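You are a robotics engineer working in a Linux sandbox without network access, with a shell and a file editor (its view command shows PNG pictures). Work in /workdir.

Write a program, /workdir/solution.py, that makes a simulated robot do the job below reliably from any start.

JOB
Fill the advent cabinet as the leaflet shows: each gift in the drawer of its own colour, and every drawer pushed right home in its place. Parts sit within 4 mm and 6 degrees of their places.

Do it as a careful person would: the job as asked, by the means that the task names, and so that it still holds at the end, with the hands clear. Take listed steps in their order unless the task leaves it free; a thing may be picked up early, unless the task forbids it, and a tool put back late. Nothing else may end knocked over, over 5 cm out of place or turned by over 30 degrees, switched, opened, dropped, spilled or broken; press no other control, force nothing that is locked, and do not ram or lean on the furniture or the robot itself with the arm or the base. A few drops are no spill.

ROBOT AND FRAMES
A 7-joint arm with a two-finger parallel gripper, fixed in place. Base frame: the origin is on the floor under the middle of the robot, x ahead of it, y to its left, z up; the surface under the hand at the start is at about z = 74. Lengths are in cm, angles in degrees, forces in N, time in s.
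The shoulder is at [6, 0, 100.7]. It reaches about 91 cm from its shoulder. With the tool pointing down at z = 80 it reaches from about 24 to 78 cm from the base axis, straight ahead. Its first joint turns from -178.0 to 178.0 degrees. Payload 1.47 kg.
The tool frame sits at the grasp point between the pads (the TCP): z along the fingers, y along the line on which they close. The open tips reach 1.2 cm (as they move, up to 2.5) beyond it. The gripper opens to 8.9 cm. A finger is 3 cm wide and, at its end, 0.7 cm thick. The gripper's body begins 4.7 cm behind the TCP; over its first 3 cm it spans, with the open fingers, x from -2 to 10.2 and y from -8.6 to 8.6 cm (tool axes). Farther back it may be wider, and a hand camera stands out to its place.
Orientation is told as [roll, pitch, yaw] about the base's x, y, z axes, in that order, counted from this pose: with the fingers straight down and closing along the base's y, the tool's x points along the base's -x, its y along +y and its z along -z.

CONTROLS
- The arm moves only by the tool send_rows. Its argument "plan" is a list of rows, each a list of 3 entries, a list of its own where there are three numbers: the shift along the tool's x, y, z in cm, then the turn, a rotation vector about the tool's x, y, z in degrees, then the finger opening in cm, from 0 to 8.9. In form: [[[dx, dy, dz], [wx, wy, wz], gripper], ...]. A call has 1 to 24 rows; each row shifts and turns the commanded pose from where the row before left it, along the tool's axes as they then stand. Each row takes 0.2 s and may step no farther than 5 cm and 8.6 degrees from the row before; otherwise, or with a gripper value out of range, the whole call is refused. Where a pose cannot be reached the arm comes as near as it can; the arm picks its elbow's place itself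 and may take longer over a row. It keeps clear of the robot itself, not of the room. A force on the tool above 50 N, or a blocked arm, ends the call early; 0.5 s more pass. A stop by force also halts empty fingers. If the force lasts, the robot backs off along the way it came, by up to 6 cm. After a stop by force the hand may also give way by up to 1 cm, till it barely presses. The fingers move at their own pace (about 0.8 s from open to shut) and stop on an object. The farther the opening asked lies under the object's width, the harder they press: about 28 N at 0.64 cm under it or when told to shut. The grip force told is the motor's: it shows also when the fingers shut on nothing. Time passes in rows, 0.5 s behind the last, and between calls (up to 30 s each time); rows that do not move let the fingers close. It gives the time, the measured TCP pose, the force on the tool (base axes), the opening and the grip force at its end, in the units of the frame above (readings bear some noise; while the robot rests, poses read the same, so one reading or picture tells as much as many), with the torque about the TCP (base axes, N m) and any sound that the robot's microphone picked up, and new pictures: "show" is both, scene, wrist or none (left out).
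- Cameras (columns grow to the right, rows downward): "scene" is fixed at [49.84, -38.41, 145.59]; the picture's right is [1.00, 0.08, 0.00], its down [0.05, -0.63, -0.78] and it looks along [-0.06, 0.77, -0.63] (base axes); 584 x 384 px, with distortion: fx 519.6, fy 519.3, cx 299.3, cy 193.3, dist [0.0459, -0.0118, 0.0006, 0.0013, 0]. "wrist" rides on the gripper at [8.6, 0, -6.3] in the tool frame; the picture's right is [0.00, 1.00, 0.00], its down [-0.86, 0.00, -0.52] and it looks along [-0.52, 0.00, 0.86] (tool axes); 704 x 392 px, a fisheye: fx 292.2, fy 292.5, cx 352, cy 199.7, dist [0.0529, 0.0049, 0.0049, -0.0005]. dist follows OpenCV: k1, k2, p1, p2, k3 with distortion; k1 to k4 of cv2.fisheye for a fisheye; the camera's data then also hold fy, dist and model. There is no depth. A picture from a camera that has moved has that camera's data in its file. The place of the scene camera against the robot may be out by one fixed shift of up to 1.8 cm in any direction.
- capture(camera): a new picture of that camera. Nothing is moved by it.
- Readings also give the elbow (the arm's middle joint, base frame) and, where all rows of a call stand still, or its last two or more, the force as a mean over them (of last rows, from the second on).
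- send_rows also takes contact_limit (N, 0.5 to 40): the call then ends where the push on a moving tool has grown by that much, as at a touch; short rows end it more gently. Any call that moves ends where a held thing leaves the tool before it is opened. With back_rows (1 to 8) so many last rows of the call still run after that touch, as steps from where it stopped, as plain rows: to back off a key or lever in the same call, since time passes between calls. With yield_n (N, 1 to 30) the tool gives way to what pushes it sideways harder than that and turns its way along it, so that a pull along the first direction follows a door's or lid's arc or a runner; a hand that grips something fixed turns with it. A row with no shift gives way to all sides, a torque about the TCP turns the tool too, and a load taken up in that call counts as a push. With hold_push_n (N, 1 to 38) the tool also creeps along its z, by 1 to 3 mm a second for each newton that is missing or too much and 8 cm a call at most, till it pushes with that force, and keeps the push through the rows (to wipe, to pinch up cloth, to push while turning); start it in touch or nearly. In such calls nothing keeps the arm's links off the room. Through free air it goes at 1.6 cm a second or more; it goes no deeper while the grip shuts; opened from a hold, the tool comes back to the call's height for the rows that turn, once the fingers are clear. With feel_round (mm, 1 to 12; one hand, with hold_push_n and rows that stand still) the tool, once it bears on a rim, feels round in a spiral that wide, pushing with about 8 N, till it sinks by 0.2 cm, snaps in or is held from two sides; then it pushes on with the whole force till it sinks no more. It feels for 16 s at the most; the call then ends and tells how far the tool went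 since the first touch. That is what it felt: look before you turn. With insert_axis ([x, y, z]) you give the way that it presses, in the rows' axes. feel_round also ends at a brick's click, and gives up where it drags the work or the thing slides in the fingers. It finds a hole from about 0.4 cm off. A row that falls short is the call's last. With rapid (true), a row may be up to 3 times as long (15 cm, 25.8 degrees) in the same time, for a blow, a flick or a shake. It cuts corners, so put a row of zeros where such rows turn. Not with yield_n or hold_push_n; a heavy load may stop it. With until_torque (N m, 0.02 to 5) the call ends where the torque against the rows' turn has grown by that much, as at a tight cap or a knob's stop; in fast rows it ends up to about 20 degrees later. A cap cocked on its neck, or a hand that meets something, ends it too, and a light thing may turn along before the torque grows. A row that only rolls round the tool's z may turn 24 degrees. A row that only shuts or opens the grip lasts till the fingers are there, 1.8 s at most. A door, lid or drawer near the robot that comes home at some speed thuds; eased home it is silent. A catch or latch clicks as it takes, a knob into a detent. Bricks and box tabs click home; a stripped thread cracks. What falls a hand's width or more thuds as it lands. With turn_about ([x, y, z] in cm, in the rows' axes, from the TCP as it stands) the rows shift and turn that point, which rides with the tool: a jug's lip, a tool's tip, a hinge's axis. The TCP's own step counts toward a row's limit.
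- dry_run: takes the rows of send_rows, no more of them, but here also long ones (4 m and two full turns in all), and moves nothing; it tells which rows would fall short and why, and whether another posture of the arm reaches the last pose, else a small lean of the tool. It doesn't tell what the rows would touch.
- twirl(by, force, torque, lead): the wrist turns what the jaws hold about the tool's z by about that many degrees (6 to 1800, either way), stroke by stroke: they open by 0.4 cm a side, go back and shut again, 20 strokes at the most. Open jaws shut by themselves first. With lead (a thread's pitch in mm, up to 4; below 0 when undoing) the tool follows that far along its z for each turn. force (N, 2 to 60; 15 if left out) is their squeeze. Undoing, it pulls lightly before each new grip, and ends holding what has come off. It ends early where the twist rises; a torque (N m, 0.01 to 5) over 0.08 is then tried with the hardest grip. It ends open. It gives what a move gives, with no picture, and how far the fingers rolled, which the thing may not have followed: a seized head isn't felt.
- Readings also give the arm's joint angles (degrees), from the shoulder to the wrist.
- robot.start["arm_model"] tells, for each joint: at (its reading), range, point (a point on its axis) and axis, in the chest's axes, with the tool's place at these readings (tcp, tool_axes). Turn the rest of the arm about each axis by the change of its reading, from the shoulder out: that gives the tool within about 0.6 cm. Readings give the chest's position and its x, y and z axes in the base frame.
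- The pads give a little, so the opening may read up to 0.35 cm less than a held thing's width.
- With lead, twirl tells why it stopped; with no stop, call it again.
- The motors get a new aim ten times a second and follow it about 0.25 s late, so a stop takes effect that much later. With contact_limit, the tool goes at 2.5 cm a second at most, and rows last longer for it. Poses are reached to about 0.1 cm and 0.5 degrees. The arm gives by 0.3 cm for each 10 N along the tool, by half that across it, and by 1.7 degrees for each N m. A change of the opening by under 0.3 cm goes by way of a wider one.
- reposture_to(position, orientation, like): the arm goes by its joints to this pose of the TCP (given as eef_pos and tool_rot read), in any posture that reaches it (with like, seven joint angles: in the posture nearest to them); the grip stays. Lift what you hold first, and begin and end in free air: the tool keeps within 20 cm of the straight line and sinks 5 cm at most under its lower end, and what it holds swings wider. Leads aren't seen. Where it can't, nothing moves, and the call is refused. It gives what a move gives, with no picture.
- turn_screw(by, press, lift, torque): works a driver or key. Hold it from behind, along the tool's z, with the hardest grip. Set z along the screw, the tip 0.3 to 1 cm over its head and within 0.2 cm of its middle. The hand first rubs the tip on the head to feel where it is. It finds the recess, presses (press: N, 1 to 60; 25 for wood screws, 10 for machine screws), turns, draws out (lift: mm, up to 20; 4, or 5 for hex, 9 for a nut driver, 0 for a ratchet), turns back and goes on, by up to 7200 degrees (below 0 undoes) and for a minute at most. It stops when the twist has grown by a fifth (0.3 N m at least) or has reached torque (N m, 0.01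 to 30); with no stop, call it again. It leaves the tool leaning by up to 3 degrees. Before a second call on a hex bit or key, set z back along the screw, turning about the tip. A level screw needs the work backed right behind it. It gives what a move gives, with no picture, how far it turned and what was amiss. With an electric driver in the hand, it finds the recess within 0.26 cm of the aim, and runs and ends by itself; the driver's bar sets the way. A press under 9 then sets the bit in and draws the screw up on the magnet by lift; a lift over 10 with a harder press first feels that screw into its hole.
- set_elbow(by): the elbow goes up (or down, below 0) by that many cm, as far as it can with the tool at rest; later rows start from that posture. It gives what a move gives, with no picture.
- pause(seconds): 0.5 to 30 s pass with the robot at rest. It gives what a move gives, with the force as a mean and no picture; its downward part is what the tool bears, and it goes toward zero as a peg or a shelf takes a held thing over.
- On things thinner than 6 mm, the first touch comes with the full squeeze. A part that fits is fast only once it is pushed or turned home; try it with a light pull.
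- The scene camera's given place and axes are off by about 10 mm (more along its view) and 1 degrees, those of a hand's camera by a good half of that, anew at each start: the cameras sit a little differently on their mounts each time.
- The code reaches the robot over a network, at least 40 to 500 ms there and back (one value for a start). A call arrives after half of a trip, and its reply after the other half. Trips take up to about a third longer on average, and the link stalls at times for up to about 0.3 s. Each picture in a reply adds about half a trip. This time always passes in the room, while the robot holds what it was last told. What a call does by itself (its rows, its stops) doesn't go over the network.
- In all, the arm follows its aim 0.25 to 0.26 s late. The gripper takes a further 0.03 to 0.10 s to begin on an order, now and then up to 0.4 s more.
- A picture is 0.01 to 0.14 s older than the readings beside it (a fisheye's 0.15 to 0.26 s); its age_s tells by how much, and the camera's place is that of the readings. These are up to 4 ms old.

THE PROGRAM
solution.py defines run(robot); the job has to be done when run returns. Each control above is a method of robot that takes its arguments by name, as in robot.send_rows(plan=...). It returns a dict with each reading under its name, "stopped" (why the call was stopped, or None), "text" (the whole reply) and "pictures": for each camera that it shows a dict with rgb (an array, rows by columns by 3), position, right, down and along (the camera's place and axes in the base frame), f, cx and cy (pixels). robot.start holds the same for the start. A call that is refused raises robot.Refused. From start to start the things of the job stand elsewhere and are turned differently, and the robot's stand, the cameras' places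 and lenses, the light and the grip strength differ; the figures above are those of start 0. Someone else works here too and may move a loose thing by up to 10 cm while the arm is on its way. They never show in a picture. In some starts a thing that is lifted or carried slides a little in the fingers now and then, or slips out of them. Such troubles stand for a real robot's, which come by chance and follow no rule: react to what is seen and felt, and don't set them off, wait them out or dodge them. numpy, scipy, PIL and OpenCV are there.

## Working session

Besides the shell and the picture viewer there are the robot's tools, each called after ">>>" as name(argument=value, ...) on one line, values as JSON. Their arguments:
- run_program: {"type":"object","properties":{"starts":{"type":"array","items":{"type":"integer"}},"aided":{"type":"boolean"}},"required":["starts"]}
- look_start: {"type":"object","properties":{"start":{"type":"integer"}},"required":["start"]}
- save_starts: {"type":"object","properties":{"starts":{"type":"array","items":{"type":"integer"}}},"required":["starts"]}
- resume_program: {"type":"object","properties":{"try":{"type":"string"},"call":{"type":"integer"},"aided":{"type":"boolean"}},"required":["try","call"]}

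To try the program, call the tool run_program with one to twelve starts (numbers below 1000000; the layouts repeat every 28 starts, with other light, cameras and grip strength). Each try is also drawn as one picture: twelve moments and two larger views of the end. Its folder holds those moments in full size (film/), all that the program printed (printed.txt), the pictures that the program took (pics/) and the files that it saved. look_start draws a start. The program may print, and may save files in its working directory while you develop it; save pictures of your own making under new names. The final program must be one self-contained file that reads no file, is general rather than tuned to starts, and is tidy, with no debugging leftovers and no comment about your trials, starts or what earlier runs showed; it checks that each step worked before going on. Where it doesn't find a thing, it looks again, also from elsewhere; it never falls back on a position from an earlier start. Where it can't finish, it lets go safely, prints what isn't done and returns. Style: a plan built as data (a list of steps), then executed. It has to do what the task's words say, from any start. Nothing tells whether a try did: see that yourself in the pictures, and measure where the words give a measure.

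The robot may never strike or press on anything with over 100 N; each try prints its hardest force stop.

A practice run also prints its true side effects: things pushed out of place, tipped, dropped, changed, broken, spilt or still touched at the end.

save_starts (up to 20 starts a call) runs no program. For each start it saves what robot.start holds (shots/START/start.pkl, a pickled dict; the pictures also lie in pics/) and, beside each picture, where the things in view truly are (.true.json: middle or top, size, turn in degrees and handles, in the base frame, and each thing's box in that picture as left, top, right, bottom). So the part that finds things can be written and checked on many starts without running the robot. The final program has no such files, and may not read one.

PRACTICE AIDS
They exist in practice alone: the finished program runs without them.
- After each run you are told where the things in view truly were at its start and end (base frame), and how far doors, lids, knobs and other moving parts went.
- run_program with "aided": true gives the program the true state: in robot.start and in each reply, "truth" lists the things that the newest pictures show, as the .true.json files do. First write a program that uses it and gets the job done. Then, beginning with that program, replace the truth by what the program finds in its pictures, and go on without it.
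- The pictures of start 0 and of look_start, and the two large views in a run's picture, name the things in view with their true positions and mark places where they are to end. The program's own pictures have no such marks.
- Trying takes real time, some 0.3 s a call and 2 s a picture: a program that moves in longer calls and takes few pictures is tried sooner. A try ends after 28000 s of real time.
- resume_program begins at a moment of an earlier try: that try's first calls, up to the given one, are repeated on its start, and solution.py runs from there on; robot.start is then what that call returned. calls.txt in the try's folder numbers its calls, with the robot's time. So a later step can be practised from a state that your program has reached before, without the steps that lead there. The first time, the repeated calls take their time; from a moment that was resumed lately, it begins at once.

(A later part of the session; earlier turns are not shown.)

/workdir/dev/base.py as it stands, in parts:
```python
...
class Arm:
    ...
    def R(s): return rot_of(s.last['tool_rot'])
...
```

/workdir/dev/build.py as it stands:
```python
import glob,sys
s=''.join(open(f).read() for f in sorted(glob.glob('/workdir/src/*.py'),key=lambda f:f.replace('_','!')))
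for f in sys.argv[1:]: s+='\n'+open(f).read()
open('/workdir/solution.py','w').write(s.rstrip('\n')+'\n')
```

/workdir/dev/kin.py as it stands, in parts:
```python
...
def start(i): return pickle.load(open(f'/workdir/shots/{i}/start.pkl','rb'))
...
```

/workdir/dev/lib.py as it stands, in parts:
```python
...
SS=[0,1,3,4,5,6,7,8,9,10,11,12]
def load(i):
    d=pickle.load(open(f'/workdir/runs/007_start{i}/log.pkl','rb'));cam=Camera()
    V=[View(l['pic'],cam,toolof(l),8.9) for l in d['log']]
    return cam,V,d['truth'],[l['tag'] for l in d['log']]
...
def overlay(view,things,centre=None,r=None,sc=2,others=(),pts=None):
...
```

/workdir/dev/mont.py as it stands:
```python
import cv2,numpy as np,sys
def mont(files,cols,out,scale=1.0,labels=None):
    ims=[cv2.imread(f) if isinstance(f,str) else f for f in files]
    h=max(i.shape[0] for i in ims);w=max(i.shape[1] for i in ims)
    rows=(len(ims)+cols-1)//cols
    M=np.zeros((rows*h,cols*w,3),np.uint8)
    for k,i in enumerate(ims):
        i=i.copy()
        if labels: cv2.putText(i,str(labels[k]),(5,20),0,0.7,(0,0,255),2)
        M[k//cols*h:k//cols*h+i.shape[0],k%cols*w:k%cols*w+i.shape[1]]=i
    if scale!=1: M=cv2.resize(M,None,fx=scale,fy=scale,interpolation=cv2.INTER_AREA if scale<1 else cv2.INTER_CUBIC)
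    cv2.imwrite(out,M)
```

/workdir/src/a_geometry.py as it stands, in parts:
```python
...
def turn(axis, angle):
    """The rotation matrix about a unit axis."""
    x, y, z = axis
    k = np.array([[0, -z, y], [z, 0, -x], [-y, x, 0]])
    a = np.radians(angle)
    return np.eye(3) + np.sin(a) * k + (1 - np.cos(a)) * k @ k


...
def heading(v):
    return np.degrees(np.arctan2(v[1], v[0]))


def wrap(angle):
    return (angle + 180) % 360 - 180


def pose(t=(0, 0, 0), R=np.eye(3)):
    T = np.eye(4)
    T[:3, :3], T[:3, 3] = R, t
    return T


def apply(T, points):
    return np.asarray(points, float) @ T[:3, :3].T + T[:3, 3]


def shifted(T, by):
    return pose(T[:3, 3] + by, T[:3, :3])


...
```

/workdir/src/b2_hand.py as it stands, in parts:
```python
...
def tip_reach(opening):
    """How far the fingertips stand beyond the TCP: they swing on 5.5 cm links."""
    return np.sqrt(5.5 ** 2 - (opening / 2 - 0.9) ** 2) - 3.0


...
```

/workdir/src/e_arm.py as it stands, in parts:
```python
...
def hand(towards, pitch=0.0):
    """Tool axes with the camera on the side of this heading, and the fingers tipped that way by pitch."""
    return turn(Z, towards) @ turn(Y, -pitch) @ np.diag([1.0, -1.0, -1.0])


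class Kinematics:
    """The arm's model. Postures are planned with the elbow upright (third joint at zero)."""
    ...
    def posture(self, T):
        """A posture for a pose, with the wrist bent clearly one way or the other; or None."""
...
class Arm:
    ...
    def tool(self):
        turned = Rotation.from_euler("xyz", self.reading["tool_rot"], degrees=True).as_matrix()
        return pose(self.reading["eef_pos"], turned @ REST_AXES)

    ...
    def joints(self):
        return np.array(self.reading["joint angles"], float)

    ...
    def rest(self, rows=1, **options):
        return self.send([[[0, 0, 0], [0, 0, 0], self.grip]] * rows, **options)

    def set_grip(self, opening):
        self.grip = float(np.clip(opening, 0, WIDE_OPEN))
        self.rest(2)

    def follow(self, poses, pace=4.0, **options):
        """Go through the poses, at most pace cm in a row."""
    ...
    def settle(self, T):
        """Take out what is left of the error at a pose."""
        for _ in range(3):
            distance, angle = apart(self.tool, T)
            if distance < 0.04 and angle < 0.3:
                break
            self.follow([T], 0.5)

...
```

```bash
cd /workdir/dev; python -c "
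import json
for t in json.load(open('../shots/2/pics/000_scene.true.json'))['things']: print(t['name'],t['centre'],t['yaw'],t['tilt'],t['size'])
print(t)" 2>&1 | cut -c1-320
```

```text
advent cabinet [40.6, 50.5, 83.5] -45.0 0 [23.4, 7.9, 17.1]
red drawer [24.5, 59.1, 76.7] -45.0 0 [4.8, 7.4, 3.6]
red ribbon reel [21.1, 41.4, 75.8] 29.0 0 [2.6, 2.6, 1.8]
green drawer [38.7, 25.9, 76.7] 127.0 0 [4.8, 7.4, 3.6]
green ink cube [51.3, 52.2, 74.9] -145.0 0 [2.4, 2.4, 1.8]
yellow drawer [61.1, 25.7, 76.5] 91.0 14 [4.8, 7.4, 3.6]
yellow glitter pot [30.3, 44.5, 75.9] 72.0 0 [2.5, 2.5, 2.0]
blue drawer [7.5, 55.9, 76.7] 80.0 0 [4.8, 7.4, 3.6]
blue tiny parcel [35.1, 32.5, 75.8] -160.0 0 [2.5, 2.2, 1.8]
pink drawer [44.1, 17.9, 76.7] 179.0 0 [4.8, 7.4, 3.6]
pink ink cube [15.0, 39.1, 75.3] 46.0 26 [2.4, 2.4, 1.8]
teal drawer [18.3, 65.3, 76.7] -45.0 0 [4.8, 7.4, 3.6]
teal glitter pot [15.5, 71.1, 75.0] 5.0 0 [2.5, 2.5, 2.0]
orange drawer [18.2, 49.1, 76.7] 56.0 0 [4.8, 7.4, 3.6]
orange tiny parcel [39.7, 34.6, 75.8] 50.0 0 [2.5, 2.2, 1.8]
purple drawer [54.1, 35.7, 76.7] 134.0 0 [4.8, 7.4, 3.6]
{'name': 'purple drawer', 'centre': [54.1, 35.7, 76.7], 'size': [4.8, 7.4, 3.6], 'yaw': 134.0, 'tilt': 0, 'foot_top_z': [74.9, 78.5], 'box': [315, 188, 349, 224]}
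```

```bash
cd /workdir && cat > exp/common.py <<'E'
import pickle
np.set_printoptions(precision=2,suppress=True,linewidth=160)
def true_pose(t):
    n=t['name'];R=turn(Z,t['yaw']);c=np.array(t['centre'])
    if 'drawer' in n: return pose(c+R@Y*KNOB_LENGTH/2,R)
    if n=='advent cabinet': return pose(c+R@[0,-3.95+PLINTH_LIP,-8.55],R)
    return pose(c,R)
LOG=[]
def snap(a,tag,show='wrist'):
    a.rest(1,show=show);r=a.reading
    LOG.append(dict(tag=tag,pic=r['pictures'].get('wrist'),scene=r['pictures'].get('scene'),eef_pos=r['eef_pos'],tool_rot=r['tool_rot'],opening=r['opening'],truth=r.get('truth')))
    pickle.dump(LOG,open('log.pkl','wb'))
def say(a,tag,F=np.eye(4)):
    r=a.reading;print(tag,apply(inverse(F),a.tool[:3,3]),'F',F[:3,:3].T@np.array(r['wrist_force']),'op',r['opening'],r['grasp_force'],'t',r['t'],a.joints.round(),(r['stopped'] or '')[:60],[k for k in r if k.startswith('out of')])
E
cat > exp/e1.py <<'E'
def run(robot):
    a=Arm(robot);k=Kinematics(robot.start)
    T={t['name']:true_pose(t) for t in robot.start['truth']}
    def swing(P):
        q=k.posture(P);assert q is not None;assert a.swing(P,q)
    D=T['green drawer'];h=heading(D[:3,0])-90-90+180
    h=heading(D[:3,0]); h=h if abs(wrap(h-40))<90 else h+180
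    top=pose(D[:3,3]+Z*7,hand(h));swing(shifted(top,Z*10));a.follow([top]);a.settle(top);say(a,'top',D)
    for g in (0,2.2,2.6,2.9,3.2):
        a.set_grip(g);say(a,f'grip{g}',D)
        a.follow([pose(D[:3,3]+Z*(1.8+tip_reach(g)-0.3),hand(h))])
        a.follow([pose(D[:3,3]+Z*(-2.2+tip_reach(g)),hand(h))],0.15,contact_limit=1.5);say(a,f' hit tipreach {tip_reach(g):.2f}',D)
        if g==2.6: snap(a,'in','both')
        a.follow([top])
    a.set_grip(0);P=pose([30,33,80],hand(40));a.follow([shifted(top,Z*3),shifted(P,Z*5),shifted(P,-Z*2)])
    for g in (0,2.6,4.8,7):
        a.set_grip(g);a.follow([shifted(P,-Z*4.5)],0.15,contact_limit=1.5);say(a,f'board g{g} {tip_reach(g):.2f}');a.follow([shifted(P,-Z*2)])
    a.follow([shifted(P,Z*20)])
    D=T['teal drawer'];C=T['advent cabinet'];C[2,3]=74.9
    p=43;R=hand(90,p);g=4.8
    lead=R@[1.5,0,tip_reach(g)];low=R@[-1.5,0,tip_reach(g)]
    G=pose([0,-2.8+2.1-lead[1],-1.8+0.4-low[2]],R);print('G',G[:3,3])
    a.set_grip(6.5);pre=D@G@pose((0,0,-6));swing(shifted(pre,Z*12));say(a,'high')
    a.follow([pre]);snap(a,'pre');a.follow([D@G],2);a.settle(D@G);say(a,'at',D);a.set_grip(0);say(a,'held',D);snap(a,'held')
    a.follow([shifted(a.tool,Z*6)]);snap(a,'lifted')
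    cell=C@pose([-0.5*5.34,2.8,3.4+1.8+0.2])
    front=cell@pose([0,-5.6-2.5,0])
    mid=shifted(front,Z*4)@G
    a.follow([shifted(a.tool,-C[:3,1]*8),mid,front@G]);a.settle(front@G);say(a,'front',cell@pose(G[:3,3]));snap(a,'front','both')
    near=cell@pose([0,-5.6-0.5,0])@G;a.follow([near],1);a.settle(near);snap(a,'near')
    F=cell@pose(G[:3,3])
    inn=cell@pose([0,-5.6+2.0,0])@G
    a.follow([inn],0.2,contact_limit=2);say(a,'in',F)
    for name,d in (('down',-Z),('up',Z),('left',-C[:3,0]),('right',C[:3,0])):
        a.follow([shifted(inn,d*0.6)],0.04,contact_limit=1.2);say(a,name,F);a.follow([inn],0.3)
    a.follow([cell@pose([0,-1.5,0])@G],0.1,contact_limit=1.5);say(a,'deep',F);snap(a,'deep','both')
    a.follow([shifted(a.tool,-C[:3,1]*0.1)]);a.set_grip(5.8);a.follow([shifted(a.tool,-C[:3,1]*5)],2);snap(a,'released')
    a.set_grip(2.4);lead=R@[1.5,0,tip_reach(2.4)]
    push=lambda y:cell@pose(np.array([0,-2.8+y,0.3])-lead,R)
    a.follow([push(-3.5)]);a.follow([push(-0.5)],0.5);say(a,'pushed',cell@pose(np.array([0,-2.8,.3])-lead))
    a.follow([push(0.6)],0.05,contact_limit=1.5);say(a,'home',cell@pose(np.array([0,-2.8,.3])-lead))
    a.follow([push(-6)]);snap(a,'home','both');a.follow([shifted(a.tool,Z*15)]);snap(a,'end')
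    print([t for t in a.reading['truth'] if t['name'] in('teal drawer','advent cabinet')])
E
python dev/build.py exp/common.py exp/e1.py
```

```text
(no output)
```

>>> run_program(starts=[2], aided=true)

```text
start 2: the program ran to its end; ended at 136 s after 86 calls; force stops 0; side effects: none; picture: runs/008_start2/film.png
truly, at the start (base frame, cm): advent cabinet middle [40.6, 50.5, 83.5], turned -45.0 degrees; red drawer middle [24.5, 59.1, 76.7], turned -45.0 degrees; red ribbon reel middle [21.1, 41.4, 75.8], turned 29.0 degrees; green drawer middle [38.7, 25.9, 76.7], turned 127.0 degrees; green ink cube middle [51.3, 52.2, 74.9], turned -145.0 degrees; yellow drawer middle [61.1, 25.7, 76.5], turned 91.0 degrees; yellow glitter pot middle [30.3, 44.5, 75.9], turned 72.0 degrees; blue drawer middle [7.5, 55.9, 76.7], turned 80.0 degrees; blue tiny parcel middle [35.1, 32.5, 75.8], turned -160.0 degrees; pink drawer middle [44.1, 17.9, 76.7], turned 179.0 degrees; pink ink cube middle [15.0, 39.1, 75.3], turned 46.0 degrees; teal drawer middle [18.3, 65.3, 76.7], turned -45.0 degrees; teal glitter pot middle [15.5, 71.1, 75.0], turned 5.0 degrees; orange drawer middle [18.2, 49.1, 76.7], turned 56.0 degrees; orange tiny parcel middle [39.7, 34.6, 75.8], turned 50.0 degrees; purple drawer middle [54.1, 35.7, 76.7], turned 134.0 degrees
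truly, at the end (base frame, cm): advent cabinet middle [40.6, 50.5, 83.5], turned -45.0 degrees; red drawer middle [24.5, 59.1, 76.7], turned -45.0 degrees; red ribbon reel middle [21.1, 41.4, 75.8], turned 29.0 degrees; green drawer middle [38.7, 25.9, 76.7], turned 127.0 degrees; green ink cube middle [51.3, 52.2, 74.9], turned -145.0 degrees; yellow drawer middle [61.1, 25.7, 76.5], turned 92.0 degrees; yellow glitter pot middle [30.3, 44.5, 75.9], turned 72.0 degrees; blue drawer middle [7.5, 55.9, 76.7], turned 80.0 degrees; blue tiny parcel middle [35.1, 32.5, 75.8], turned -160.0 degrees; pink drawer middle [44.1, 17.9, 76.7], turned 179.0 degrees; pink ink cube middle [15.0, 39.1, 75.3], turned 46.0 degrees; teal drawer middle [37.5, 51.2, 80.3], turned -45.0 degrees; teal glitter pot middle [15.5, 71.1, 75.0], turned 5.0 degrees; orange drawer middle [18.2, 49.1, 76.7], turned 56.0 degrees; orange tiny parcel middle [39.7, 34.6, 75.8], turned 50.0 degrees; purple drawer middle [54.1, 35.7, 76.7], turned 134.0 degrees
 33.07 77.42] F [0.  0.2 0.4] op 2.61 0.1 t 51.6 [ 40.  10.  13. 142.  -5.  28.  18.] stopped in row 6: the force on the tool changed by as much a []
board g4.8 2.29 [30.06 33.08 77.23] F [0.2 0.  0.5] op 4.79 0.1 t 56.7 [ 40.  11.  13. 142.  -6.  28.  18.] stopped in row 7: the force on the tool changed by as much a []
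board g7 1.85 [29.96 32.85 76.78] F [0.3 0.2 0.1] op 6.99 0.0 t 62.2 [ 40.  11.  13. 142.  -6.  27.  18.] stopped in row 10: the force on the tool changed by as much  []
G [ 0.   -3.36  1.3 ]
high [13.68 60.65 94.37] F [-1.5  0.3 -0.3] op 6.51 0.0 t 69.3 [ 86.  14.   3. 115. -62.  33.  92.]  []
at [ 0.   -3.37  1.22] F [-0.21 -0.35  0.  ] op 6.51 0.0 t 76.8 [ 88.  37.  -5. 105. -85.  23. 117.]  []
held [ 0.05 -3.33  1.23] F [ 0.49  0.49 -1.1 ] op 4.79 27.8 t 78.9 [ 88.  37.  -5. 105. -85.  23. 117.]  []
front [ 0.01 -8.11 -0.03] F [-0.85  0.14  0.  ] op 4.79 28.3 t 88.7 [  72.   13.  -13.  134. -134.   11.  148.]  []
in [-0.06 -3.46  0.04] F [-0.21 -0.49 -0.3 ] op 4.79 27.7 t 99.3 [  70.   19.  -13.  124. -130.    8.  144.]  []
down [ 0.03 -3.57 -0.05] F [-1.27  0.28  0.6 ] op 4.79 27.9 t 102.0 [  70.   19.  -12.  125. -131.    8.  144.] stopped in row 9: the force on the tool changed by as much a []
up [-0.01 -3.61  0.11] F [-0.07 -0.21 -0.8 ] op 4.79 28.1 t 105.0 [  70.   19.  -12.  125. -132.    8.  144.] stopped in row 6: the force on the tool changed by as much a []
left [-0.   -3.59  0.07] F [ 0.99 -0.28  0.3 ] op 4.79 28.0 t 107.7 [  70.   19.  -12.  125. -132.    8.  144.] stopped in row 4: the force on the tool changed by as much a []
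right [ 0.04 -3.56  0.05] F [-1.84  0.71  0.2 ] op 4.79 27.8 t 111.4 [  69.   19.  -12.  125. -131.    8.  144.] stopped in row 9: the force on the tool changed by as much a []
deep [-0.05 -3.42 -0.07] F [-0.78 -0.07  0.7 ] op 4.79 28.0 t 114.1 [  69.   20.  -12.  124. -131.    8.  144.] stopped in row 4: the force on the tool changed by as much a []
pushed [ 0.2  -0.72  0.02] F [ 0.14 -0.   -0.5 ] op 2.42 0.2 t 125.6 [  66.   20.   -9.  124. -132.    8.  143.]  []
home [0.03 0.18 0.14] F [ 0.42 -0.42 -0.7 ] op 2.42 0.1 t 130.5 [  68.   21.  -12.  122. -131.    7.  143.] stopped in row 20: the force on the tool changed by as much  []
[{'name': 'advent cabinet', 'centre': [40.6, 50.5, 83.5], 'size': [23.4, 7.9, 17.1], 'yaw': -45.0, 'tilt': 0, 'foot_top_z': [74.9, 92.0]}, {'name': 'teal drawer', 'centre': [37.5, 51.2, 80.3], 'size': [4.8, 7.4, 3.6], 'yaw': -45.0, 'tilt': 0, 'foot_top_z': [78.5, 82.1]}]
```

```bash
cd /workdir && head -14 runs/008_start2/printed.txt | cut -c1-150; cat > dev/show.py <<'E'
import sys,pickle,cv2
from mont import mont
L=pickle.load(open(sys.argv[1]+'/log.pkl','rb'));tags=sys.argv[2].split(',')
S=[l for l in L if l['tag'] in tags]
mont([l['pic']['rgb'][:,:,::-1] for l in S],int(sys.argv[3]),'/workdir/dev/t.png',labels=[l['tag'] for l in S])
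E
python dev/show.py runs/008_start2 pre,lifted,front,near,deep,home 2
```

```text
top [ 0.   -0.    7.04] F [0.14 0.02 1.4 ] op 8.9 0.0 t 6.5 [ 38.   0.   0. 140.   0.  39. -88.]  []
grip0 [-0.01 -0.    7.02] F [-0.42  0.44 -0.1 ] op 0.01 22.8 t 8.6 [ 38.   0.   0. 140.   0.  39. -88.]  []
 hit tipreach 2.43 [-0.13 -0.13  1.03] F [-0.12  0.34  0.5 ] op 0.01 23.0 t 14.7 [ 38.  10.   0. 142.  -0.  29. -88.] stopped in row 21: the force on 
grip2.2 [-0.01  0.06  6.95] F [-0.34  0.38 -0.3 ] op 2.21 0.1 t 17.4 [ 38.   0.   1. 141.   0.  38. -89.]  []
 hit tipreach 2.50 [0.08 0.03 3.53] F [0.66 0.38 0.  ] op 2.21 0.0 t 20.4 [ 37.   6.   1. 141.  -0.  33. -88.] stopped in row 5: the force on the tool
grip2.6 [-0.06 -0.04  6.9 ] F [-0.72  0.04  0.5 ] op 2.61 0.1 t 22.7 [ 37.   1.   1. 140.  -0.  39. -88.]  []
 hit tipreach 2.49 [-0.01  0.03  3.53] F [-0.06  0.92 -0.1 ] op 2.61 0.1 t 25.5 [ 37.   6.   2. 141.  -0.  34. -88.] stopped in row 5: the force on th
grip2.9 [0.09 0.11 7.07] F [-0.34 -0.62  0.2 ] op 2.86 0.0 t 29.3 [ 37.   0.   2. 141.   0.  39. -89.]  []
 hit tipreach 2.47 [-0.09 -0.13  3.52] F [ 0.26 -0.32  0.3 ] op 2.86 0.0 t 32.1 [ 36.   6.   2. 141.  -0.  34. -88.] stopped in row 5: the force on th
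grip3.2 [-0.06  0.11  7.08] F [-0.52  0.14 -1.  ] op 3.19 0.2 t 34.4 [ 36.   0.   2. 141.  -0.  39. -88.]  []
 hit tipreach 2.46 [ 0.11 -0.03  3.53] F [ 1.26  0.18 -0.2 ] op 3.19 0.1 t 37.2 [ 36.   6.   2. 141.  -0.  34. -88.] stopped in row 5: the force on th
board g0 2.43 [29.99 33.13 77.34] F [-0.4 -0.8  0.4] op 0.01 22.2 t 46.9 [ 40.  10.  13. 142.  -5.  28.  18.] stopped in row 6: the force on the tool 
board g2.6 2.49 [30.01 33.07 77.42] F [0.  0.2 0.4] op 2.61 0.1 t 51.6 [ 40.  10.  13. 142.  -5.  28.  18.] stopped in row 6: the force on the tool ch
board g4.8 2.29 [30.06 33.08 77.23] F [0.2 0.  0.5] op 4.79 0.1 t 56.7 [ 40.  11.  13. 142.  -6.  28.  18.] stopped in row 7: the force on the tool ch
```

View /workdir/dev/t.png

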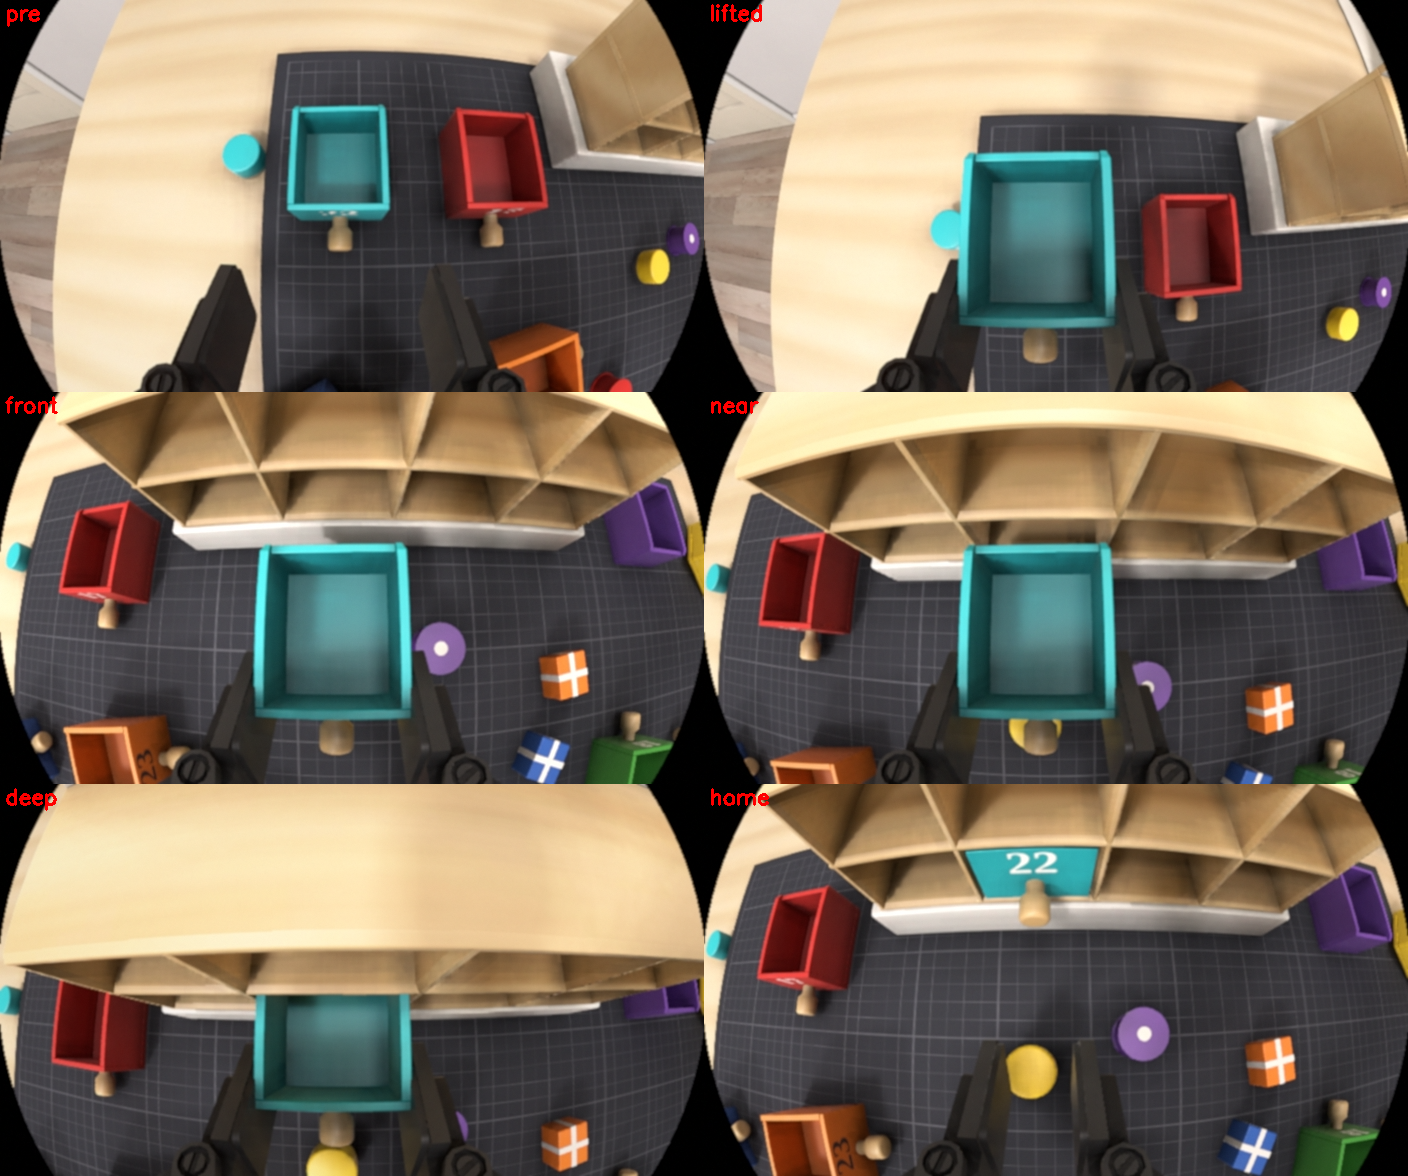

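```bash
cd /workdir
cd dev && python - <<'E'
from lib import *
import json
cam,V,T,tags=load(3)
mont([overlay(v,[],sc=1) for v in V[:6]],2,'t.png')
for i in range(28):
    tt={t['name']:t for f in ('scene','wrist') for t in json.load(open(f'../shots/{i}/pics/000_{f}.true.json'))['things']}
    if i in SS: tt.update(load(i)[2])
    o=[(n[:8],t['centre'],t['yaw'],t['size']) for n,t in tt.items() if t['size'][0]>25]
    if o:print(i,o)
E
```

```text
17 [('black pr', [33.6, 50.6, 74.4], -45.0, [62.0, 30.0, 0.9])]
```

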